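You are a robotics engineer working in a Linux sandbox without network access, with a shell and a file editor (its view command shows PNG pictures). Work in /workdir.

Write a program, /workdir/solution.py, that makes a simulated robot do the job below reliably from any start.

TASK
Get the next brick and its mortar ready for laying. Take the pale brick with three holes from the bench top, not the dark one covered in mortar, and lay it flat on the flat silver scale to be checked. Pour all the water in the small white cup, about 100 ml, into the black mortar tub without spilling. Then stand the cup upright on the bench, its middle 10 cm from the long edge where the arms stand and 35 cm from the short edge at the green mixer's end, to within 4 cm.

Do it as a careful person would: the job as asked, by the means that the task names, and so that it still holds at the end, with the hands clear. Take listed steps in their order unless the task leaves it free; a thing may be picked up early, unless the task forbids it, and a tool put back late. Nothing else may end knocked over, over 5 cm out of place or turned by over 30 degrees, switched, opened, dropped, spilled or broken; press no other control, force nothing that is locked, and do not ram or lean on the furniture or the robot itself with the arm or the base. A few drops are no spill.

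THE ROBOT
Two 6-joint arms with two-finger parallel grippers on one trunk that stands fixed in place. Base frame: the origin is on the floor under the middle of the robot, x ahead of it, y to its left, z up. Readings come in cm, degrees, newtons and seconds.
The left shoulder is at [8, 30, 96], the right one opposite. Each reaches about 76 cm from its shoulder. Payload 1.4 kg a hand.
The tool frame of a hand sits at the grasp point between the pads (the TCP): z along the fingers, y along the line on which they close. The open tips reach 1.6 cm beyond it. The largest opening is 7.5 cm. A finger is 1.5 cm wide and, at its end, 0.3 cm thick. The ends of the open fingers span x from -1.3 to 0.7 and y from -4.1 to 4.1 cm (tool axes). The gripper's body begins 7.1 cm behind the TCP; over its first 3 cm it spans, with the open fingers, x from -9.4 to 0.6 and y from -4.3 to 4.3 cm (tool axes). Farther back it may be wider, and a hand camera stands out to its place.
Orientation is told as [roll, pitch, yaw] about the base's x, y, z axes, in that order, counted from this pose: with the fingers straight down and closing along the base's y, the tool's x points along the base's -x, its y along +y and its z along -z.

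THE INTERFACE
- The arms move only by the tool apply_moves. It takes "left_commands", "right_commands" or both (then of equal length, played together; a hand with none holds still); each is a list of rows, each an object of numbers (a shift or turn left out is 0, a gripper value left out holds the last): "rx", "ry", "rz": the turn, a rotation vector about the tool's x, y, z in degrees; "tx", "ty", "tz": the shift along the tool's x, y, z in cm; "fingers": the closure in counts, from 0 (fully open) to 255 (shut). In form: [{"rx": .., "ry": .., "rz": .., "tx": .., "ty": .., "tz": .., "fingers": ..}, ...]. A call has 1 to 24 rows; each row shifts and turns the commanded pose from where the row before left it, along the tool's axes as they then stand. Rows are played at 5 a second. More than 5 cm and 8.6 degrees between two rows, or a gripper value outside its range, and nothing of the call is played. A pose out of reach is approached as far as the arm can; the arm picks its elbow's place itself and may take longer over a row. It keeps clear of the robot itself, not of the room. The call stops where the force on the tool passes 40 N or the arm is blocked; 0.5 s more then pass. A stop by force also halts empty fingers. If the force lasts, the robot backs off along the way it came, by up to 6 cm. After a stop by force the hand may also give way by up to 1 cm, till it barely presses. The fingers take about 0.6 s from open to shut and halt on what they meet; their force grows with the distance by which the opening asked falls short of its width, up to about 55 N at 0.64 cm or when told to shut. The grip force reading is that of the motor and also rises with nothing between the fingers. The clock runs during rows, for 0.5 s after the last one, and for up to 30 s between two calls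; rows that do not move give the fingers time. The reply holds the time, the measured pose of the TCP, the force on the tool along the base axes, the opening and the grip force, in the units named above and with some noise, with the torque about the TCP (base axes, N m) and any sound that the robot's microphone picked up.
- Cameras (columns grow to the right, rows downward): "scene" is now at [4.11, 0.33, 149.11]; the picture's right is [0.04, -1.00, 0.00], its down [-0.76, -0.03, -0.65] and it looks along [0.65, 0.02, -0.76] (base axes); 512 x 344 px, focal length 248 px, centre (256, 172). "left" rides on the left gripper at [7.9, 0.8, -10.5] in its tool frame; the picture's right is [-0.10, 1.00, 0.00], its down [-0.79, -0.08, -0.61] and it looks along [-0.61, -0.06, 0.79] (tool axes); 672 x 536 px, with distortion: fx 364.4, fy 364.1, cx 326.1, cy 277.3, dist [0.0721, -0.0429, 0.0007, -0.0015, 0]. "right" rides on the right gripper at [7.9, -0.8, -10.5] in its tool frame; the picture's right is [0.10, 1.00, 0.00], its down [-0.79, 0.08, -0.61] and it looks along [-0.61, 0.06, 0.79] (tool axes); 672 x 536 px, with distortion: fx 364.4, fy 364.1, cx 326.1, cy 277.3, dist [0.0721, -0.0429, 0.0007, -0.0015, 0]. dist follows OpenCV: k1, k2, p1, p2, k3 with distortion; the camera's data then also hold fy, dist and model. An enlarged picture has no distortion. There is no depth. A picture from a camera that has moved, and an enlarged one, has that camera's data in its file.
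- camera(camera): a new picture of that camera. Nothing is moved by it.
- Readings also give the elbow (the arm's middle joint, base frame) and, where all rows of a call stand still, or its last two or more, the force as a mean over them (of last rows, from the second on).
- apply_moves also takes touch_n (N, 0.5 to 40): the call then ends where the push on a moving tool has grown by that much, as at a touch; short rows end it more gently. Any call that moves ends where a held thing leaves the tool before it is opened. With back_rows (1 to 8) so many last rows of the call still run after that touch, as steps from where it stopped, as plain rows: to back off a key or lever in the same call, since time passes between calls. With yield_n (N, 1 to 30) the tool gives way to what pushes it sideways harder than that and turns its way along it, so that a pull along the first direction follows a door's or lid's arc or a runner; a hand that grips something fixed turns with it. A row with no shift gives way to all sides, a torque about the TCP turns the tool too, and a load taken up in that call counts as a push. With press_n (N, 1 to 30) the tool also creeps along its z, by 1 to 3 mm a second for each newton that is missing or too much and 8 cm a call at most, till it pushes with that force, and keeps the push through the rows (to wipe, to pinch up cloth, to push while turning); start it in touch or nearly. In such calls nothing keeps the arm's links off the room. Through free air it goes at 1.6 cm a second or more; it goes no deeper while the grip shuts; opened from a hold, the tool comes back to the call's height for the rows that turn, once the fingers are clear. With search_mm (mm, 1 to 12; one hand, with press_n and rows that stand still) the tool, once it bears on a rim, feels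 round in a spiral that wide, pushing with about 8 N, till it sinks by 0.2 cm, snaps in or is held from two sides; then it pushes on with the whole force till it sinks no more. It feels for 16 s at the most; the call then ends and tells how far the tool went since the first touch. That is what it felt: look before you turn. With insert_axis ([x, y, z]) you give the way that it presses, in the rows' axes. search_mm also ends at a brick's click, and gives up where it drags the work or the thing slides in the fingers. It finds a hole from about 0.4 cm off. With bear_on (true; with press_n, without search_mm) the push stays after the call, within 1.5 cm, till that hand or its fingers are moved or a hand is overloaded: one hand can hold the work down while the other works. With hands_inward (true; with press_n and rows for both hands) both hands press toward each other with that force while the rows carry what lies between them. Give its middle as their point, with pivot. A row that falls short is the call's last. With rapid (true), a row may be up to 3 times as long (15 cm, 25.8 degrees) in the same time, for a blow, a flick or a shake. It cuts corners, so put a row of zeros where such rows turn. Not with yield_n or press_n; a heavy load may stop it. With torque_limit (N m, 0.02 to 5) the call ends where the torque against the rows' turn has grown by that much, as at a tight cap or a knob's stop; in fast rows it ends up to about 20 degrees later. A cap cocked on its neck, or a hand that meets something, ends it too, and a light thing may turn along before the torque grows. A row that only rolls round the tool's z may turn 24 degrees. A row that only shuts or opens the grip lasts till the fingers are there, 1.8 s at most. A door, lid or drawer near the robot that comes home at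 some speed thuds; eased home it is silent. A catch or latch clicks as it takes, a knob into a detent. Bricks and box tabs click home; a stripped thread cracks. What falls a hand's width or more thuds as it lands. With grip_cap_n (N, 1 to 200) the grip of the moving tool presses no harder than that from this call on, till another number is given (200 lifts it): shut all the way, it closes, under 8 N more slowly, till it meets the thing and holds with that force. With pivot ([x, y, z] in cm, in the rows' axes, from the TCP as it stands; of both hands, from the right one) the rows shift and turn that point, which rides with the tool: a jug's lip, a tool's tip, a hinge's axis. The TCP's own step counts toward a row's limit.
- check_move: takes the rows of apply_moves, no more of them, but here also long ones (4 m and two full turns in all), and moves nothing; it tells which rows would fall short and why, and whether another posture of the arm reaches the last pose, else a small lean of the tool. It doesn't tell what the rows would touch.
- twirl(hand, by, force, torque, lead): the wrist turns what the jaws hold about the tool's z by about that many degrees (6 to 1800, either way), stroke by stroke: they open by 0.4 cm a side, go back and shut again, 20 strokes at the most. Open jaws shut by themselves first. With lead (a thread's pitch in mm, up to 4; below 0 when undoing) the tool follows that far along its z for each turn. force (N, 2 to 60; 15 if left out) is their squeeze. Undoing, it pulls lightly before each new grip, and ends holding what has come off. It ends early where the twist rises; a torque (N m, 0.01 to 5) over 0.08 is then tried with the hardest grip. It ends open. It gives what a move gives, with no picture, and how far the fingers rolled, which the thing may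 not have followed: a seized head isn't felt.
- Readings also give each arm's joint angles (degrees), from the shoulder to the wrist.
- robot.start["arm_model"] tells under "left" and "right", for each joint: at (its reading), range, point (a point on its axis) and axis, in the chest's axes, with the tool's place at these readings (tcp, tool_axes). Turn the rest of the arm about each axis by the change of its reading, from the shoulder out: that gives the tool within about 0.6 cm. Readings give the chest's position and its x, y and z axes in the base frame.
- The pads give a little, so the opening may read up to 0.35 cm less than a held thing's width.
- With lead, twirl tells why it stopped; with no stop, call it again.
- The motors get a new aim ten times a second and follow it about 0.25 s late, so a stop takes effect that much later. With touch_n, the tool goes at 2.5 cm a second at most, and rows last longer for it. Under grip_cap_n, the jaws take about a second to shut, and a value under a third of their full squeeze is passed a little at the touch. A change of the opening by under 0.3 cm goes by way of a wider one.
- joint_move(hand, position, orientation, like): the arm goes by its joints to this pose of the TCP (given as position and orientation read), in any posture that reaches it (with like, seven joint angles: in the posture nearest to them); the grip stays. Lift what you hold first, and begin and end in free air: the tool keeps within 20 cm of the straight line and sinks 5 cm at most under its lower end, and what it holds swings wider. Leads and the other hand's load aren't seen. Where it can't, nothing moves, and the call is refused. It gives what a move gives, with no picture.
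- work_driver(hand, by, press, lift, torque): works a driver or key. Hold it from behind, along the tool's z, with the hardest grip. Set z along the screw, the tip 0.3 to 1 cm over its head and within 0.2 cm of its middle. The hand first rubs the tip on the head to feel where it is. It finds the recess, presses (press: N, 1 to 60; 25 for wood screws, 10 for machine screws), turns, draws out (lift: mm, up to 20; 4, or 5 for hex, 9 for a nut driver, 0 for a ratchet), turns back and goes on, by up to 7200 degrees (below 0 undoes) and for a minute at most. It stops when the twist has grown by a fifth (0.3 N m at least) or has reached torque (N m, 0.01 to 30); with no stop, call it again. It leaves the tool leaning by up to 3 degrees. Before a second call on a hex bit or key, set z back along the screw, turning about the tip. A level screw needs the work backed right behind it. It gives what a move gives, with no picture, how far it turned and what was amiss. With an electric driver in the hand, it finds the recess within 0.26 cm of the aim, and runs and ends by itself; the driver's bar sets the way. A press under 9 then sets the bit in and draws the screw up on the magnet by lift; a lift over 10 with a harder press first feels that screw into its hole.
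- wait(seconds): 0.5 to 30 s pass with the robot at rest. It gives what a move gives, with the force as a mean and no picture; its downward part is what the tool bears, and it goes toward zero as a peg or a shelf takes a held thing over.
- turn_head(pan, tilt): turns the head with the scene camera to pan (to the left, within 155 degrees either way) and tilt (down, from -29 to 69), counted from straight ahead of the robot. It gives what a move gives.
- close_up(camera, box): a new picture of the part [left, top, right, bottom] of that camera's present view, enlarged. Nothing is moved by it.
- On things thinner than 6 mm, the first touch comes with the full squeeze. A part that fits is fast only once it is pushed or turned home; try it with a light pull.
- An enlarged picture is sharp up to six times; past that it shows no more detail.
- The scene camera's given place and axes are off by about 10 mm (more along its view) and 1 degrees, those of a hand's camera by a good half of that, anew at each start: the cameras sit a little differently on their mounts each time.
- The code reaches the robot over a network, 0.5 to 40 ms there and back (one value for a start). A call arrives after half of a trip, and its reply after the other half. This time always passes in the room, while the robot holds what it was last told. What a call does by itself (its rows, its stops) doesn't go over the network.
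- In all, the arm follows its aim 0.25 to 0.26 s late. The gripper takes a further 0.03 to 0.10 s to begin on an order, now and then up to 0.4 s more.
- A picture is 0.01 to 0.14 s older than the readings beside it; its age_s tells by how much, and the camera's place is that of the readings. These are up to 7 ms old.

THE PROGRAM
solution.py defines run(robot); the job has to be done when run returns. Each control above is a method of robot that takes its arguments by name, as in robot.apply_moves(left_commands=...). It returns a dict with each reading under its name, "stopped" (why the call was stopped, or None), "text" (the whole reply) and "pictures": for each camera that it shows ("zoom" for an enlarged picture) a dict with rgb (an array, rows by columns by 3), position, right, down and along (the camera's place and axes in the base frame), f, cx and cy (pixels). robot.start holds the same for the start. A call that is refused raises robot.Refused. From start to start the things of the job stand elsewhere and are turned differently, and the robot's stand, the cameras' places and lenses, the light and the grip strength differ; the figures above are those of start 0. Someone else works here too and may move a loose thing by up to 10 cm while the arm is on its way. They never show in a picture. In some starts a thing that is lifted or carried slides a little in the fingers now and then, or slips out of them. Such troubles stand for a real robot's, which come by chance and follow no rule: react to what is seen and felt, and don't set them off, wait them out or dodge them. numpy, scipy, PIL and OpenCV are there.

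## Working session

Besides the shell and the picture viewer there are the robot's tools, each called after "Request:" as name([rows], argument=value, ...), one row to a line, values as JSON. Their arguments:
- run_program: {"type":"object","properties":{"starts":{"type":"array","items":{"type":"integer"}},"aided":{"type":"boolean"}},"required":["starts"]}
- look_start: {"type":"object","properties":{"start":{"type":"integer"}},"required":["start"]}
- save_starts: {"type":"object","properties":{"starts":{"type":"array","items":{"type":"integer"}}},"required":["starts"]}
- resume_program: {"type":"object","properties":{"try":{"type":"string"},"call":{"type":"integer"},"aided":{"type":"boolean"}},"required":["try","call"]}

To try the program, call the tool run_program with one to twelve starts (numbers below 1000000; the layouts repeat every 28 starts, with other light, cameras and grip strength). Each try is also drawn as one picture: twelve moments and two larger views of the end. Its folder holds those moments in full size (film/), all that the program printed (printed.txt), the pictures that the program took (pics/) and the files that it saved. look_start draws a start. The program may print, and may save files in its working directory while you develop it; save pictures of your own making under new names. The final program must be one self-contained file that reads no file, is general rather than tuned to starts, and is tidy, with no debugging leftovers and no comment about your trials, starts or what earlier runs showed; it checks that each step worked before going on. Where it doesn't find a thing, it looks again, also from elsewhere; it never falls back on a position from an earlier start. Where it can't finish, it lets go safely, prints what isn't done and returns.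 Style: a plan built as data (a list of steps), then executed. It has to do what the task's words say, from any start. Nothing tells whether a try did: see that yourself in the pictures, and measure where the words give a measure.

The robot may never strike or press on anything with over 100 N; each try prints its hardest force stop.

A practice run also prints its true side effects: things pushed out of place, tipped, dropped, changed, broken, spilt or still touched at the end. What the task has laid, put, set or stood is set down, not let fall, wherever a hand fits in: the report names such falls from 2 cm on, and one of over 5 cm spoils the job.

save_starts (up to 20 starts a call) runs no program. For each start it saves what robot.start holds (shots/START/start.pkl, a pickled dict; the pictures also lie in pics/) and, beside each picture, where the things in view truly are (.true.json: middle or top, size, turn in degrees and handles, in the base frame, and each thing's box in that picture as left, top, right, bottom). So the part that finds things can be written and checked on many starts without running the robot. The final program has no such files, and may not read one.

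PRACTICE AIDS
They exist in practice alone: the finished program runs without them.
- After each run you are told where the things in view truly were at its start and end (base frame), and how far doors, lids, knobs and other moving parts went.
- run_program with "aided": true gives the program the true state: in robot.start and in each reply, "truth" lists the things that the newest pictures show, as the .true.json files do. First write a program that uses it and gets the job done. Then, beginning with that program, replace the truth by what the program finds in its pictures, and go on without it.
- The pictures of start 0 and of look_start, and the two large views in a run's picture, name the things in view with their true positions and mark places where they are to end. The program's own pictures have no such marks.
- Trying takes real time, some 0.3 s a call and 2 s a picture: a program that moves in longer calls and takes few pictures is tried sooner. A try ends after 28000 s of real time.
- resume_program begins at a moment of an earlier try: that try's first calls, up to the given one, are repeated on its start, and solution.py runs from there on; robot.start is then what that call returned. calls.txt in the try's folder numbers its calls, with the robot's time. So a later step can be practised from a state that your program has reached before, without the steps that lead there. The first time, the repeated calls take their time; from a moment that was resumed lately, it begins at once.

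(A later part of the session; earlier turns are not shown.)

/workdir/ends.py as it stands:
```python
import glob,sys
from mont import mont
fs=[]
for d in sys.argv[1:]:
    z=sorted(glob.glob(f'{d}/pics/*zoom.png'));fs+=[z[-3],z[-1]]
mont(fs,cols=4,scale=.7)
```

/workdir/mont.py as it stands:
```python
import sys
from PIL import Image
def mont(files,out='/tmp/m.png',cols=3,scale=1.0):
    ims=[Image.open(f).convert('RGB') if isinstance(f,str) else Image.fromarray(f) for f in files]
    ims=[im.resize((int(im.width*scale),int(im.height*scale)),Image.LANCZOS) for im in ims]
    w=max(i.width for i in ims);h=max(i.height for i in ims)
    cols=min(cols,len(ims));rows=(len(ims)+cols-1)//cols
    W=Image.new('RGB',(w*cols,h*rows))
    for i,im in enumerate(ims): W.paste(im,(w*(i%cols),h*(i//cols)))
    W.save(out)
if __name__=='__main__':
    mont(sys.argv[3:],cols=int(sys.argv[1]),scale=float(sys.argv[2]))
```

View /tmp/m.png

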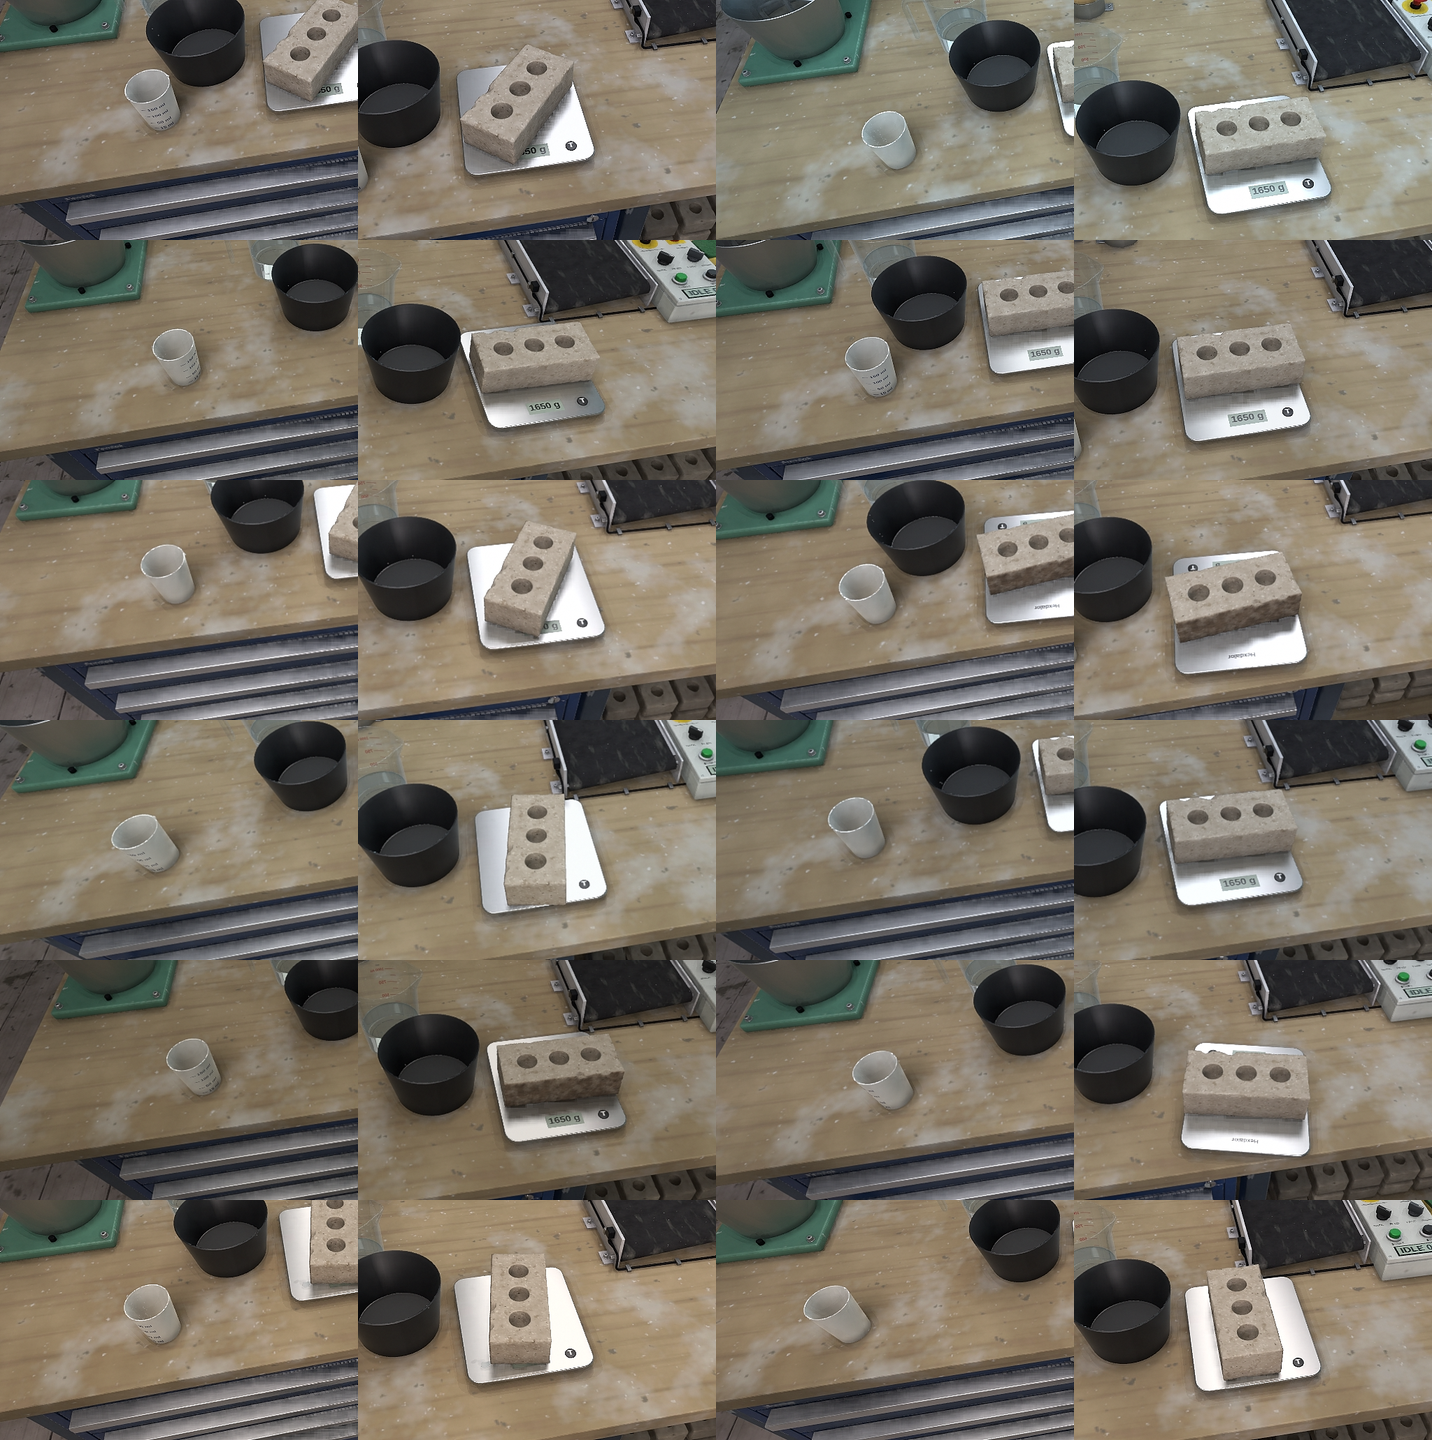

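Request:
run_program(starts=[572,573,574,575,576,577,578,579,580,581,582,583])

```text
start 572: the program ran to its end; ended at 193 s after 132 calls; force stops 0; side effects: none; picture: runs/057_start572/film.png
truly, at the start (base frame, cm): chipped brick middle [52.1, -33.2, 90.8], turned -91.0 degrees; kitchen scale middle [56.0, -11.7, 88.9], turned -90.0 degrees; dosing cup middle [43.6, 20.5, 92.3], turned 97.0 degrees; mortar tub middle [60.0, 8.3, 92.8], turned -90.0 degrees; bench front strip top [50.5, -23.0, 88.0], turned -90.0 degrees; top tool chest drawer middle [55.2, 16.5, 64.6], slid to 0.0 (shut 0.0, open 37.5); gauging trowel middle [48.0, -75.5, 90.8], turned -90.0 degrees
truly, at the end (base frame, cm): chipped brick middle [55.5, -11.7, 92.6], turned -90.0 degrees; kitchen scale middle [56.0, -11.7, 88.9], turned -90.0 degrees; dosing cup middle [47.9, 24.6, 92.3], turned 123.0 degrees; mortar tub middle [60.0, 8.3, 92.8], turned -90.0 degrees; bench front strip top [50.5, -23.0, 88.0], turned -90.0 degrees; gauging trowel middle [48.0, -75.5, 90.8], turned -90.0 degrees
truly, parts that move: top tool chest drawer slides from 0 (shut) to 375 (open) mm: 0 at the start, 0 to 0 on the way, 0 at the end; kitchen scale tare button slides from 0 (shut) to 2 (open) mm: -0 at the start, -0 to -0 on the way, -0 at the end; belt direction switch turns from -35 (shut) to 35 (open) degrees: -35 at the start, -35 to -35 on the way, -35 at the end; belt speed switch turns from -35 (shut) to 35 (open) degrees: -35 at the start, -35 to -35 on the way, -35 at the end; emergency stop slides from 0 (shut) to 7 (open) mm: 0 at the start, 0 to 0 on the way, 0 at the end; feed power switch turns from 0 (shut) to 90 (open) degrees: 90 at the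 start, 90 to 90 on the way, 90 at the end; belt start button slides from 0 (shut) to 4 (open) mm: -0 at the start, -0 to -0 on the way, -0 at the end; belt stop button slides from 0 (shut) to 4 (open) mm: -0 at the start, -0 to -0 on the way, -0 at the end
All done.

start 573: the program ran to its end; ended at 279 s after 184 calls; force stops 0; side effects: none; picture: runs/057_start573/film.png
truly, at the start (base frame, cm): chipped brick middle [51.6, -47.1, 90.8], turned 3.0 degrees; kitchen scale middle [56.0, -23.5, 88.9], turned -90.0 degrees; dosing cup middle [44.5, -3.9, 92.3], turned 52.0 degrees; mortar tub middle [60.0, -3.5, 92.8], turned -90.0 degrees; bench front strip top [50.5, -33.0, 88.0], turned -90.0 degrees; gauging trowel middle [48.0, -85.5, 90.8], turned -90.0 degrees; top tool chest drawer middle [55.2, 6.5, 64.6], slid to 0.0 (shut 0.0, open 37.5)
truly, at the end (base frame, cm): chipped brick middle [55.9, -23.3, 92.6], turned -10.0 degrees; kitchen scale middle [56.0, -23.5, 88.9], turned -90.0 degrees; dosing cup middle [48.0, 14.0, 92.3], turned 82.0 degrees; mortar tub middle [60.0, -3.5, 92.8], turned -90.0 degrees; bench front strip top [50.5, -33.0, 88.0], turned -90.0 degrees; gauging trowel middle [48.0, -85.5, 90.8], turned -90.0 degrees; kitchen scale tare button middle [47.3, -30.0, 89.9], slid to -0.0 (shut 0.0, open 0.2)
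truly, parts that move: top tool chest drawer slides from 0 (shut) to 375 (open) mm: 0 at the start, 0 to 0 on the way, 0 at the end; mixer switch turns from -60 (shut) to 60 (open) degrees: -60 at the start, -60 to -60 on the way, -60 at the end; kitchen scale tare button slides from 0 (shut) to 2 (open) mm: -0 at the start, -0 to -0 on the way, -0 at the end; belt direction switch turns from -35 (shut) to 35 (open) degrees: -35 at the start, -35 to -35 on the way, -35 at the end; belt speed switch turns from -35 (shut) to 35 (open) degrees: -35 at the start, -35 to -35 on the way, -35 at the end; emergency stop slides from 0 (shut) to 7 (open) mm: 0 at the start, 0 to 0 on the way, 0 at the end; feed power switch turns from 0 (shut) to 90 (open) degrees: 90 at the start, 90 to 90 on the way, 90 at the end; belt start button slides from 0 (shut) to 4 (open) mm: -0 at the start, -0 to -0 on the way, -0 at the end
lay the pale brick flat on the scale: the right arm stopped: stopped in row 15 (right hand): the held thing left the tool; the commanded pose is now the measured one
lay the pale brick flat on the scale: the brick is no longer before the hand
lay the pale brick flat on the scale: the brick is not in the hand
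All done.

start 574: the program ran to its end; ended at 196 s after 138 calls; force stops 0; side effects: none; picture: runs/057_start574/film.png
truly, at the start (base frame, cm): chipped brick middle [45.5, -40.2, 90.8], turned -148.0 degrees; kitchen scale middle [51.0, -18.6, 88.9], turned -90.0 degrees; dosing cup middle [39.8, 3.8, 92.3], turned -165.0 degrees; mortar tub middle [55.0, 1.4, 92.8], turned -90.0 degrees; bench front strip top [45.5, -28.0, 88.0], turned -90.0 degrees; gauging trowel middle [43.0, -80.5, 90.8], turned -90.0 degrees; top tool chest drawer middle [50.2, 11.5, 64.6], slid to 0.0 (shut 0.0, open 37.5); belt start button middle [65.4, -60.6, 94.3], slid to -0.0 (shut 0.0, open 0.4); belt stop button middle [65.4, -67.2, 94.3], slid to -0.0 (shut 0.0, open 0.4); belt direction switch middle [71.7, -60.6, 94.4], turned to -35.0 degrees (shut -35.0, open 35.0); measuring jug middle [68.0, 9.5, 95.2], turned 90.0 degrees; belt speed switch middle [71.7, -67.2, 94.4], turned to -35.0 degrees (shut -35.0, open 35.0); wire brush middle [61.5, -86.0, 90.0], turned -90.0 degrees
truly, at the end (base frame, cm): chipped brick middle [50.3, -18.3, 92.6], turned -90.0 degrees; kitchen scale middle [51.0, -18.6, 88.9], turned -90.0 degrees; dosing cup middle [42.4, 19.6, 92.3], turned -143.0 degrees; mortar tub middle [55.0, 1.4, 92.8], turned -90.0 degrees; bench front strip top [45.5, -28.0, 88.0], turned -90.0 degrees; gauging trowel middle [43.0, -80.5, 90.8], turned -90.0 degrees; kitchen scale tare button middle [42.3, -25.1, 89.9], slid to -0.0 (shut 0.0, open 0.2); belt start button middle [65.4, -60.6, 94.3], slid to -0.0 (shut 0.0, open 0.4)
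truly, parts that move: top tool chest drawer slides from 0 (shut) to 375 (open) mm: 0 at the start, 0 to 0 on the way, 0 at the end; belt start button slides from 0 (shut) to 4 (open) mm: -0 at the start, -0 to -0 on the way, -0 at the end; belt stop button slides from 0 (shut) to 4 (open) mm: -0 at the start, -0 to -0 on the way, -0 at the end; belt direction switch turns from -35 (shut) to 35 (open) degrees: -35 at the start, -35 to -35 on the way, -35 at the end; belt speed switch turns from -35 (shut) to 35 (open) degrees: -35 at the start, -35 to -35 on the way, -35 at the end; mixer switch turns from -60 (shut) to 60 (open) degrees: -60 at the start, -60 to -60 on the way, -60 at the end; mixer paddle turns from 0 (shut) to 360 (open) degrees: -0 at the start, -0 to -0 on the way, -0 at the end; kitchen scale tare button slides from 0 (shut) to 2 (open) mm: -0 at the start, -0 to -0 on the way, -0 at the end
All done.

start 575: the program ran to its end; ended at 283 s after 192 calls; force stops 0; side effects: none; picture: runs/057_start575/film.png
truly, at the start (base frame, cm): chipped brick middle [44.5, -52.8, 90.8], turned -115.0 degrees; kitchen scale middle [56.0, -29.6, 88.9], turned -90.0 degrees; dosing cup middle [42.5, 1.0, 92.3], turned 75.0 degrees; mortar tub middle [60.0, -9.6, 92.8], turned -90.0 degrees; bench front strip top [50.5, -28.0, 88.0], turned -90.0 degrees; gauging trowel middle [48.0, -80.5, 90.8], turned -90.0 degrees; kitchen scale tare button middle [47.3, -36.1, 89.9], slid to -0.0 (shut 0.0, open 0.2); top tool chest drawer middle [55.2, 11.5, 64.6], slid to 0.0 (shut 0.0, open 37.5)
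truly, at the end (base frame, cm): chipped brick middle [55.9, -29.5, 92.6], turned -90.0 degrees; kitchen scale middle [56.0, -29.6, 88.9], turned -90.0 degrees; dosing cup middle [46.9, 20.4, 92.3], turned 95.0 degrees; mortar tub middle [60.0, -9.6, 92.8], turned -90.0 degrees; bench front strip top [50.5, -28.0, 88.0], turned -90.0 degrees; gauging trowel middle [48.0, -80.5, 90.8], turned -90.0 degrees; kitchen scale tare button middle [47.3, -36.1, 89.9], slid to -0.0 (shut 0.0, open 0.2)
truly, parts that move: kitchen scale tare button slides from 0 (shut) to 2 (open) mm: -0 at the start, -0 to -0 on the way, -0 at the end; top tool chest drawer slides from 0 (shut) to 375 (open) mm: 0 at the start, 0 to 0 on the way, 0 at the end; mixer switch turns from -60 (shut) to 60 (open) degrees: -60 at the start, -60 to -60 on the way, -60 at the end; belt start button slides from 0 (shut) to 4 (open) mm: -0 at the start, -0 to -0 on the way, -0 at the end; belt stop button slides from 0 (shut) to 4 (open) mm: -0 at the start, -0 to -0 on the way, -0 at the end; belt direction switch turns from -35 (shut) to 35 (open) degrees: -35 at the start, -35 to -35 on the way, -35 at the end; belt speed switch turns from -35 (shut) to 35 (open) degrees: -35 at the start, -35 to -35 on the way, -35 at the end; emergency stop slides from 0 (shut) to 7 (open) mm: 0 at the start, 0 to 0 on the way, 0 at the end
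lay the pale brick flat on the scale: the brick is no longer before the hand
stand the cup upright at its place: the cup is not where the hand expects it
All done.

start 576: the program ran to its end; ended at 202 s after 134 calls; force stops 0; side effects: none; picture: runs/057_start576/film.png
truly, at the start (base frame, cm): chipped brick middle [55.2, -26.7, 90.8], turned 92.0 degrees; kitchen scale middle [55.0, -2.4, 88.9], turned -92.0 degrees; dosing cup middle [46.7, 17.1, 92.3], turned -74.0 degrees; mortar tub middle [60.0, 17.5, 92.8], turned -90.0 degrees; bench front strip top [50.5, -8.0, 88.0], turned -90.0 degrees; kitchen scale tare button middle [46.1, -8.5, 89.9], slid to -0.0 (shut 0.0, open 0.2); gauging trowel middle [48.0, -60.5, 90.8], turned -90.0 degrees; top tool chest drawer middle [55.2, 31.5, 64.6], slid to 0.0 (shut 0.0, open 37.5); measuring jug middle [73.0, 25.6, 95.2], turned 90.0 degrees; second tool chest drawer middle [55.2, 31.5, 51.0], slid to 0.0 (shut 0.0, open 37.5)
truly, at the end (base frame, cm): chipped brick middle [52.9, -3.2, 92.6], turned 98.0 degrees; kitchen scale middle [55.0, -2.4, 88.9], turned -92.0 degrees; dosing cup middle [47.7, 40.2, 92.3], turned -44.0 degrees; mortar tub middle [60.0, 17.5, 92.8], turned -90.0 degrees; bench front strip top [50.5, -8.0, 88.0], turned -90.0 degrees; gauging trowel middle [48.0, -60.5, 90.8], turned -90.0 degrees
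truly, parts that move: kitchen scale tare button slides from 0 (shut) to 2 (open) mm: -0 at the start, -0 to -0 on the way, -0 at the end; top tool chest drawer slides from 0 (shut) to 375 (open) mm: 0 at the start, 0 to 0 on the way, 0 at the end; second tool chest drawer slides from 0 (shut) to 375 (open) mm: 0 at the start, 0 to 0 on the way, 0 at the end; belt direction switch turns from -35 (shut) to 35 (open) degrees: -35 at the start, -35 to -35 on the way, -35 at the end; belt speed switch turns from -35 (shut) to 35 (open) degrees: -35 at the start, -35 to -35 on the way, -35 at the end; emergency stop slides from 0 (shut) to 7 (open) mm: 0 at the start, 0 to 0 on the way, 0 at the end; feed power switch turns from 0 (shut) to 90 (open) degrees: 90 at the start, 90 to 90 on the way, 90 at the end; belt start button slides from 0 (shut) to 4 (open) mm: -0 at the start, -0 to -0 on the way, -0 at the end
All done.

start 577: the program ran to its end; ended at 202 s after 134 calls; force stops 0; side effects: none; picture: runs/057_start577/film.png
truly, at the start (base frame, cm): chipped brick middle [56.0, -33.4, 90.8], turned -2.0 degrees; kitchen scale middle [53.8, -12.9, 88.9], turned -67.0 degrees; dosing cup middle [43.0, 10.0, 92.3], turned 90.0 degrees; mortar tub middle [60.0, 11.1, 92.8], turned -90.0 degrees; bench front strip top [50.5, -28.0, 88.0], turned -90.0 degrees; top tool chest drawer middle [55.2, 11.5, 64.6], slid to 0.0 (shut 0.0, open 37.5); measuring jug middle [73.0, 19.1, 95.2], turned 90.0 degrees
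truly, at the end (base frame, cm): chipped brick middle [54.7, -13.9, 92.6], turned -7.0 degrees; kitchen scale middle [53.8, -12.9, 88.9], turned -67.0 degrees; dosing cup middle [47.7, 19.2, 92.3], turned 106.0 degrees; mortar tub middle [60.0, 11.1, 92.8], turned -90.0 degrees; bench front strip top [50.5, -28.0, 88.0], turned -90.0 degrees; gauging trowel middle [48.0, -80.5, 90.8], turned -90.0 degrees
truly, parts that move: top tool chest drawer slides from 0 (shut) to 375 (open) mm: 0 at the start, 0 to 0 on the way, 0 at the end; mixer switch turns from -60 (shut) to 60 (open) degrees: -60 at the start, -60 to -60 on the way, -60 at the end; kitchen scale tare button slides from 0 (shut) to 2 (open) mm: -0 at the start, -0 to -0 on the way, -0 at the end; belt direction switch turns from -35 (shut) to 35 (open) degrees: -35 at the start, -35 to -35 on the way, -35 at the end; belt stop button slides from 0 (shut) to 4 (open) mm: -0 at the start, -0 to -0 on the way, -0 at the end; belt speed switch turns from -35 (shut) to 35 (open) degrees: -35 at the start, -35 to -35 on the way, -35 at the end; emergency stop slides from 0 (shut) to 7 (open) mm: 0 at the start, 0 to 0 on the way, 0 at the end; feed power switch turns from 0 (shut) to 90 (open) degrees: 90 at the start, 90 to 90 on the way, 90 at the end
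lay the pale brick flat on the scale: the brick is no longer before the hand
All done.

start 578: the program ran to its end; ended at 254 s after 175 calls; force stops 0; side effects: none; picture: runs/057_start578/film.png
truly, at the start (base frame, cm): chipped brick middle [55.2, -38.2, 90.8], turned -61.0 degrees; kitchen scale middle [56.0, -15.0, 88.9], turned -90.0 degrees; dosing cup middle [45.7, 9.6, 92.3], turned -81.0 degrees; mortar tub middle [60.0, 5.0, 92.8], turned -90.0 degrees; bench front strip top [50.5, -28.0, 88.0], turned -90.0 degrees; gauging trowel middle [48.0, -80.5, 90.8], turned -90.0 degrees; top tool chest drawer middle [55.2, 11.5, 64.6], slid to 0.0 (shut 0.0, open 37.5)
truly, at the end (base frame, cm): chipped brick middle [56.5, -15.6, 92.6], turned -51.0 degrees; kitchen scale middle [56.0, -15.0, 88.9], turned -90.0 degrees; dosing cup middle [47.5, 20.0, 92.3], turned -66.0 degrees; mortar tub middle [60.0, 5.0, 92.8], turned -90.0 degrees; bench front strip top [50.5, -28.0, 88.0], turned -90.0 degrees; gauging trowel middle [48.0, -80.5, 90.8], turned -90.0 degrees
truly, parts that move: top tool chest drawer slides from 0 (shut) to 375 (open) mm: 0 at the start, 0 to 0 on the way, 0 at the end; mixer switch turns from -60 (shut) to 60 (open) degrees: -60 at the start, -60 to -60 on the way, -60 at the end; kitchen scale tare button slides from 0 (shut) to 2 (open) mm: -0 at the start, -0 to -0 on the way, -0 at the end; belt direction switch turns from -35 (shut) to 35 (open) degrees: -35 at the start, -35 to -35 on the way, -35 at the end; belt speed switch turns from -35 (shut) to 35 (open) degrees: -35 at the start, -35 to -35 on the way, -35 at the end; emergency stop slides from 0 (shut) to 7 (open) mm: 0 at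 the start, 0 to 0 on the way, 0 at the end; feed power switch turns from 0 (shut) to 90 (open) degrees: 90 at the start, 90 to 90 on the way, 90 at the end; second tool chest drawer slides from 0 (shut) to 375 (open) mm: 0 at the start, 0 to 0 on the way, 0 at the end
pour the cup's water into the mortar tub: the cup has slid too far in the fingers
All done.

start 579: the program ran to its end; ended at 202 s after 135 calls; force stops 0; side effects: none; picture: runs/057_start579/film.png
truly, at the start (base frame, cm): chipped brick middle [49.3, -34.0, 90.8], turned 91.0 degrees; kitchen scale middle [52.6, -8.1, 88.9], turned 173.0 degrees; dosing cup middle [42.9, 18.4, 92.3], turned 29.0 degrees; mortar tub middle [60.0, 14.1, 92.8], turned -90.0 degrees; bench front strip top [50.5, -18.0, 88.0], turned -90.0 degrees; top tool chest drawer middle [55.2, 21.5, 64.6], slid to 0.0 (shut 0.0, open 37.5); gauging trowel middle [48.0, -70.5, 90.8], turned -90.0 degrees; measuring jug middle [73.0, 22.2, 95.2], turned 90.0 degrees
truly, at the end (base frame, cm): chipped brick middle [52.2, -9.0, 92.6], turned 73.0 degrees; kitchen scale middle [52.6, -8.1, 88.9], turned 173.0 degrees; dosing cup middle [47.7, 29.6, 92.3], turned 67.0 degrees; mortar tub middle [60.0, 14.1, 92.8], turned -90.0 degrees; gauging trowel middle [48.0, -70.5, 90.8], turned -90.0 degrees
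truly, parts that move: top tool chest drawer slides from 0 (shut) to 375 (open) mm: 0 at the start, 0 to 0 on the way, 0 at the end; belt direction switch turns from -35 (shut) to 35 (open) degrees: -35 at the start, -35 to -35 on the way, -35 at the end; belt speed switch turns from -35 (shut) to 35 (open) degrees: -35 at the start, -35 to -35 on the way, -35 at the end; kitchen scale tare button slides from 0 (shut) to 2 (open) mm: -0 at the start, -0 to -0 on the way, -0 at the end; emergency stop slides from 0 (shut) to 7 (open) mm: 0 at the start, 0 to 0 on the way, 0 at the end; feed power switch turns from 0 (shut) to 90 (open) degrees: 90 at the start, 90 to 90 on the way, 90 at the end; belt stop button slides from 0 (shut) to 4 (open) mm: -0 at the start, -0 to -0 on the way, -0 at the end; belt start button slides from 0 (shut) to 4 (open) mm: -0 at the start, -0 to -0 on the way, -0 at the end
All done.

start 580: the program ran to its end; ended at 193 s after 133 calls; force stops 0; side effects: none; picture: runs/057_start580/film.png
truly, at the start (base frame, cm): chipped brick middle [54.6, -41.6, 90.8], turned -157.0 degrees; kitchen scale middle [56.2, -18.7, 88.9], turned -166.0 degrees; dosing cup middle [45.0, 5.4, 92.3], turned -90.0 degrees; mortar tub middle [60.0, 7.4, 92.8], turned -90.0 degrees; bench front strip top [50.5, -33.0, 88.0], turned -90.0 degrees; gauging trowel middle [48.0, -85.5, 90.8], turned -90.0 degrees; top tool chest drawer middle [55.2, 6.5, 64.6], slid to 0.0 (shut 0.0, open 37.5); belt start button middle [70.4, -65.6, 94.3], slid to -0.0 (shut 0.0, open 0.4); belt stop button middle [70.4, -72.2, 94.3], slid to -0.0 (shut 0.0, open 0.4)
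truly, at the end (base frame, cm): chipped brick middle [56.0, -18.3, 92.6], turned -167.0 degrees; kitchen scale middle [56.2, -18.7, 88.9], turned -166.0 degrees; dosing cup middle [47.4, 14.9, 92.3], turned -73.0 degrees; mortar tub middle [60.0, 7.4, 92.8], turned -90.0 degrees; bench front strip top [50.5, -33.0, 88.0], turned -90.0 degrees; gauging trowel middle [48.0, -85.5, 90.8], turned -90.0 degrees
truly, parts that move: top tool chest drawer slides from 0 (shut) to 375 (open) mm: 0 at the start, 0 to 0 on the way, 0 at the end; belt start button slides from 0 (shut) to 4 (open) mm: -0 at the start, -0 to -0 on the way, -0 at the end; belt stop button slides from 0 (shut) to 4 (open) mm: -0 at the start, -0 to -0 on the way, -0 at the end; mixer switch turns from -60 (shut) to 60 (open) degrees: -60 at the start, -60 to -60 on the way, -60 at the end; kitchen scale tare button slides from 0 (shut) to 2 (open) mm: -0 at the start, -0 to -0 on the way, -0 at the end; belt direction switch turns from -35 (shut) to 35 (open) degrees: -35 at the start, -35 to -35 on the way, -35 at the end; belt speed switch turns from -35 (shut) to 35 (open) degrees: -35 at the start, -35 to -35 on the way, -35 at the end; emergency stop slides from 0 (shut) to 7 (open) mm: 0 at the start, 0 to 0 on the way, 0 at the end
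All done.

start 581: the program ran to its end; ended at 200 s after 135 calls; force stops 0; side effects: none; picture: runs/057_start581/film.png
truly, at the start (base frame, cm): chipped brick middle [53.1, -43.1, 90.8], turned -168.0 degrees; kitchen scale middle [51.9, -21.8, 88.9], turned 89.0 degrees; dosing cup middle [43.3, 0.2, 92.3], turned -86.0 degrees; mortar tub middle [60.0, 0.9, 92.8], turned -90.0 degrees; bench front strip top [50.5, -28.0, 88.0], turned -90.0 degrees; gauging trowel middle [48.0, -80.5, 90.8], turned -90.0 degrees; top tool chest drawer middle [55.2, 11.5, 64.6], slid to 0.0 (shut 0.0, open 37.5); belt start button middle [70.4, -60.6, 94.3], slid to -0.0 (shut 0.0, open 0.4); belt stop button middle [70.4, -67.2, 94.3], slid to -0.0 (shut 0.0, open 0.4)
truly, at the end (base frame, cm): chipped brick middle [51.2, -22.1, 92.6], turned 168.0 degrees; kitchen scale middle [51.9, -21.8, 88.9], turned 89.0 degrees; dosing cup middle [47.1, 20.5, 92.3], turned -60.0 degrees; mortar tub middle [60.0, 0.9, 92.8], turned -90.0 degrees; gauging trowel middle [48.0, -80.5, 90.8], turned -90.0 degrees
truly, parts that move: top tool chest drawer slides from 0 (shut) to 375 (open) mm: 0 at the start, 0 to 0 on the way, 0 at the end; belt start button slides from 0 (shut) to 4 (open) mm: -0 at the start, -0 to -0 on the way, -0 at the end; belt stop button slides from 0 (shut) to 4 (open) mm: -0 at the start, -0 to -0 on the way, -0 at the end; mixer switch turns from -60 (shut) to 60 (open) degrees: -60 at the start, -60 to -60 on the way, -60 at the end; kitchen scale tare button slides from 0 (shut) to 2 (open) mm: -0 at the start, -0 to -0 on the way, -0 at the end; belt direction switch turns from -35 (shut) to 35 (open) degrees: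 -35 at the start, -35 to -35 on the way, -35 at the end; belt speed switch turns from -35 (shut) to 35 (open) degrees: -35 at the start, -35 to -35 on the way, -35 at the end; emergency stop slides from 0 (shut) to 7 (open) mm: 0 at the start, 0 to 0 on the way, 0 at the end
All done.

start 582: the program ran to its end; ended at 202 s after 139 calls; force stops 0; side effects: none; picture: runs/057_start582/film.png
truly, at the start (base frame, cm): chipped brick middle [42.8, -46.7, 90.8], turned 93.0 degrees; kitchen scale middle [56.0, -25.1, 88.9], turned -90.0 degrees; dosing cup middle [42.2, -7.8, 92.3], turned -7.0 degrees; mortar tub middle [60.0, -5.1, 92.8], turned -90.0 degrees; bench front strip top [50.5, -23.0, 88.0], turned -90.0 degrees; gauging trowel middle [48.0, -75.5, 90.8], turned -90.0 degrees; top tool chest drawer middle [55.2, 16.5, 64.6], slid to 0.0 (shut 0.0, open 37.5)
truly, at the end (base frame, cm): chipped brick middle [56.4, -25.1, 92.6], turned 90.0 degrees; kitchen scale middle [56.0, -25.1, 88.9], turned -90.0 degrees; dosing cup middle [47.4, 25.2, 92.3], turned 41.0 degrees; mortar tub middle [60.0, -5.1, 92.8], turned -90.0 degrees; bench front strip top [50.5, -23.0, 88.0], turned -90.0 degrees; gauging trowel middle [48.0, -75.5, 90.8], turned -90.0 degrees; kitchen scale tare button middle [47.3, -31.6, 89.9], slid to -0.0 (shut 0.0, open 0.2)
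truly, parts that move: top tool chest drawer slides from 0 (shut) to 375 (open) mm: 0 at the start, 0 to 0 on the way, 0 at the end; kitchen scale tare button slides from 0 (shut) to 2 (open) mm: -0 at the start, -0 to -0 on the way, -0 at the end; belt start button slides from 0 (shut) to 4 (open) mm: -0 at the start, -0 to -0 on the way, -0 at the end; belt direction switch turns from -35 (shut) to 35 (open) degrees: -35 at the start, -35 to -35 on the way, -35 at the end; belt speed switch turns from -35 (shut) to 35 (open) degrees: -35 at the start, -35 to -35 on the way, -35 at the end; emergency stop slides from 0 (shut) to 7 (open) mm: 0 at the start, 0 to 0 on the way, 0 at the end; feed power switch turns from 0 (shut) to 90 (open) degrees: 90 at the start, 90 to 90 on the way, 90 at the end; belt stop button slides from 0 (shut) to 4 (open) mm: -0 at the start, -0 to -0 on the way, -0 at the end
All done.

start 583: the program ran to its end; ended at 209 s after 144 calls; force stops 0; side effects: none; picture: runs/057_start583/film.png
truly, at the start (base frame, cm): chipped brick middle [58.6, -32.8, 90.8], turned 25.0 degrees; kitchen scale middle [56.0, -13.3, 88.9], turned -90.0 degrees; dosing cup middle [45.0, 4.7, 92.3], turned -90.0 degrees; mortar tub middle [60.0, 6.7, 92.8], turned -90.0 degrees; bench front strip top [50.5, -33.0, 88.0], turned -90.0 degrees; top tool chest drawer middle [55.2, 6.5, 64.6], slid to 0.0 (shut 0.0, open 37.5)
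truly, at the end (base frame, cm): chipped brick middle [54.0, -11.6, 92.6], turned 1.0 degrees; kitchen scale middle [56.0, -13.3, 88.9], turned -90.0 degrees; dosing cup middle [47.2, 14.9, 92.3], turned -75.0 degrees; mortar tub middle [60.0, 6.7, 92.8], turned -90.0 degrees; bench front strip top [50.5, -33.0, 88.0], turned -90.0 degrees; gauging trowel middle [48.0, -85.5, 90.8], turned -90.0 degrees
truly, parts that move: top tool chest drawer slides from 0 (shut) to 375 (open) mm: 0 at the start, 0 to 0 on the way, 0 at the end; mixer switch turns from -60 (shut) to 60 (open) degrees: -60 at the start, -60 to -60 on the way, -60 at the end; kitchen scale tare button slides from 0 (shut) to 2 (open) mm: -0 at the start, -0 to -0 on the way, -0 at the end; belt direction switch turns from -35 (shut) to 35 (open) degrees: -35 at the start, -35 to -35 on the way, -35 at the end; emergency stop slides from 0 (shut) to 7 (open) mm: 0 at the start, 0 to 0 on the way, 0 at the end; second tool chest drawer slides from 0 (shut) to 375 (open) mm: 0 at the start, 0 to 0 on the way, 0 at the end; mixer paddle turns from 0 (shut) to 360 (open) degrees: -0 at the start, -0 to -0 on the way, -0 at the end; mixer head slides from 0 (shut) to 170 (open) mm: 0 at the start, 0 to 0 on the way, 0 at the end
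All done.
```

```bash
cd /workdir && python3 ends.py runs/057_*
```

```text
(no output)
```

View /tmp/m.png

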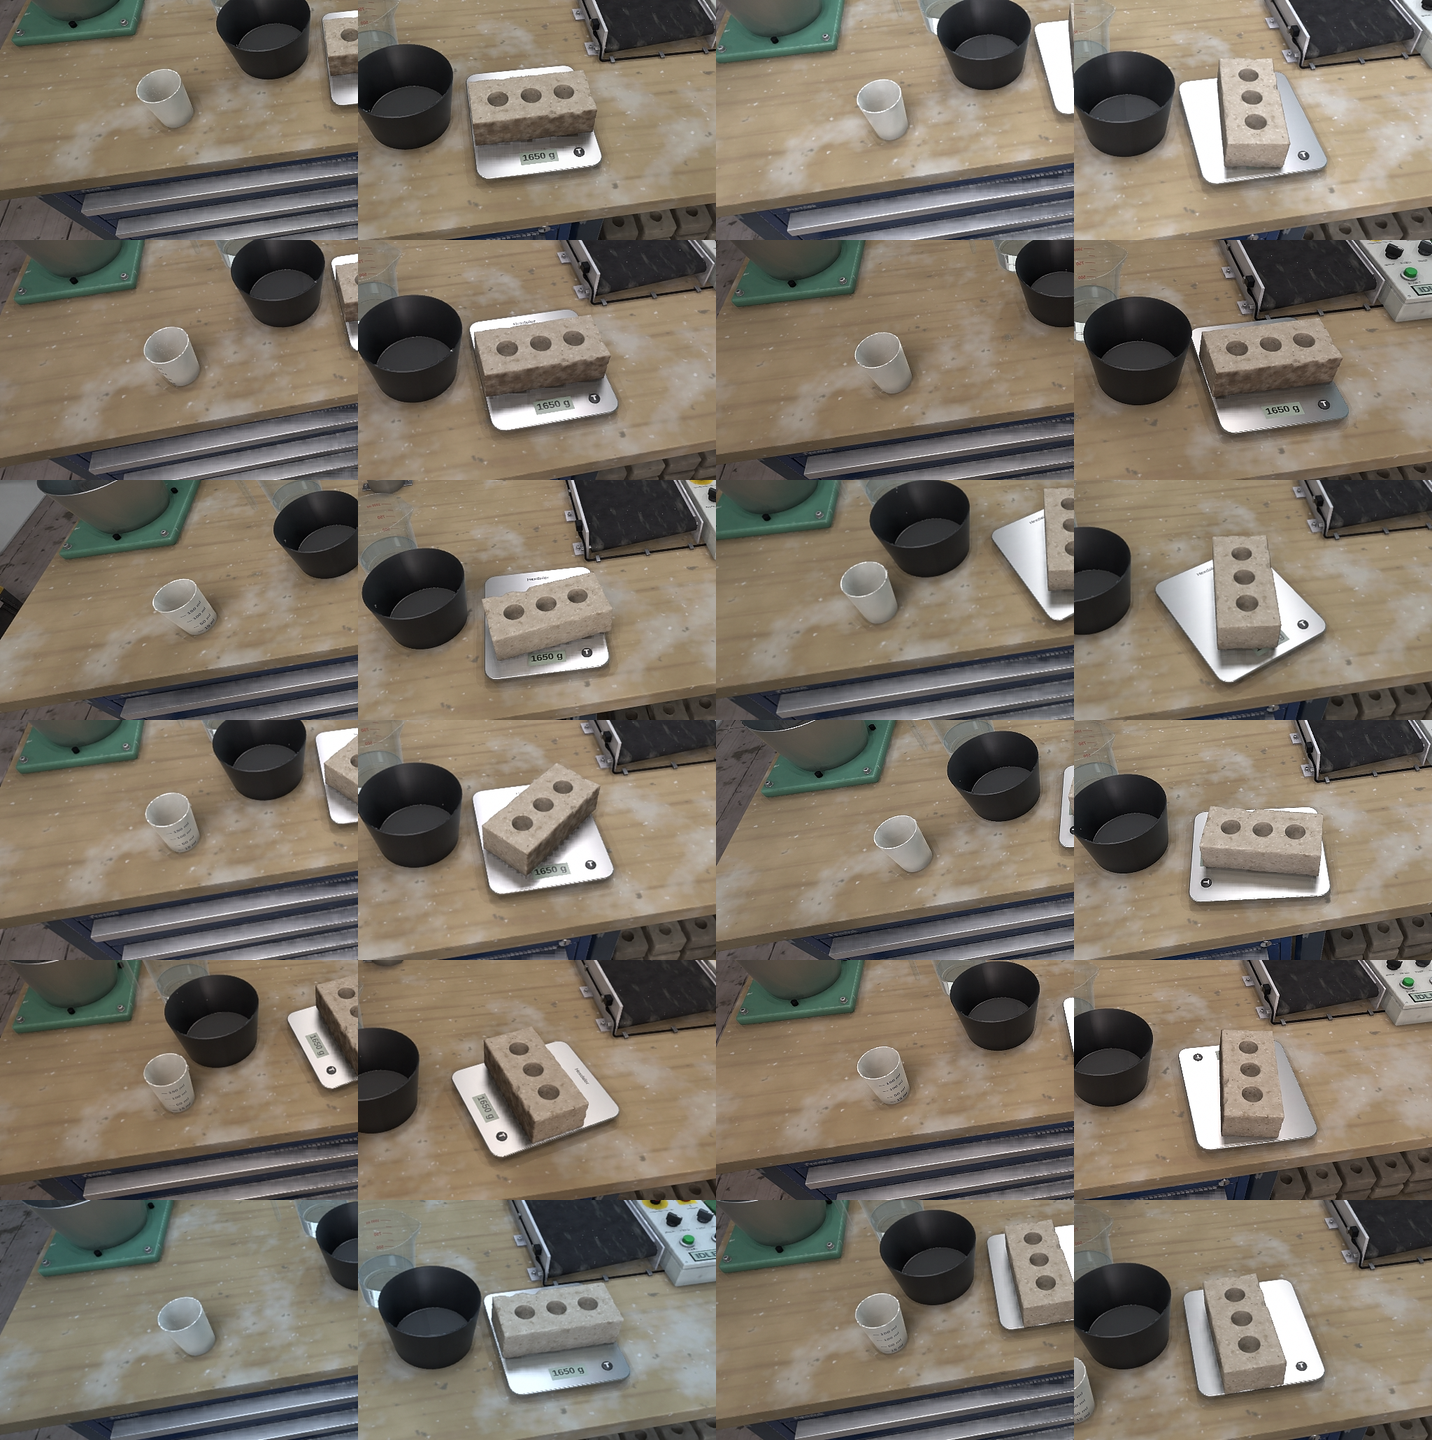

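```bash
cd /workdir && cat wet.py | head -40; python3 wet.py runs/057_*; ls runs/057_start573 runs/057_start573/pics | head -90
```

```text
import glob,sys,json,numpy as np
from mont import mont
fs=[]
for d in sys.argv[1:]:
    al=sorted(glob.glob(f'{d}/pics/*.png'))
    z=[i for i,f in enumerate(al) if 'zoom' in f]
    i=z[-4]
    hand=[f for f in al[i+1:] if 'zoom' not in f]
    # pick by camera roll
    t=[abs(json.load(open(f[:-3]+'json'))['right'][2]) for f in hand]
    k=int(np.argmax(t))
    fs+=[hand[k-1],hand[k]]
mont(fs,cols=4,scale=.52)
runs/057_start573:
calls.txt
film
film.png
pics
printed.txt
solution.py

runs/057_start573/pics:
000_left.json
000_left.png
000_right.json
000_right.png
000_scene.json
000_scene.png
010_zoom.json
010_zoom.png
011_zoom.json
011_zoom.png
013_zoom.json
013_zoom.png
016_zoom.json
016_zoom.png
018_zoom.json
018_zoom.png
021_zoom.json
021_zoom.png
023_zoom.json
023_zoom.png
024_zoom.json
024_zoom.png
027_zoom.json
027_zoom.png
028_zoom.json
028_zoom.png
029_zoom.json
029_zoom.png
030_zoom.json
030_zoom.png
031_zoom.json
031_zoom.png
032_zoom.json
032_zoom.png
035_right.json
035_right.png
038_right.json
038_right.png
043_right.json
043_right.png
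045_right.json
045_right.png
055_zoom.json
055_zoom.png
056_zoom.json
056_zoom.png
059_right.json
059_right.png
061_right.json
061_right.png
068_zoom.json
068_zoom.png
069_zoom.json
069_zoom.png
072_right.json
072_right.png
074_right.json
074_right.png
079_right.json
079_right.png
088_zoom.json
088_zoom.png
089_zoom.json
089_zoom.png
092_right.json
092_right.png
094_right.json
094_right.png
099_right.json
099_right.png
101_right.json
101_right.png
104_right.json
104_right.png
106_right.json
106_right.png
107_zoom.json
107_zoom.png
108_zoom.json
108_zoom.png
110_right.json
```

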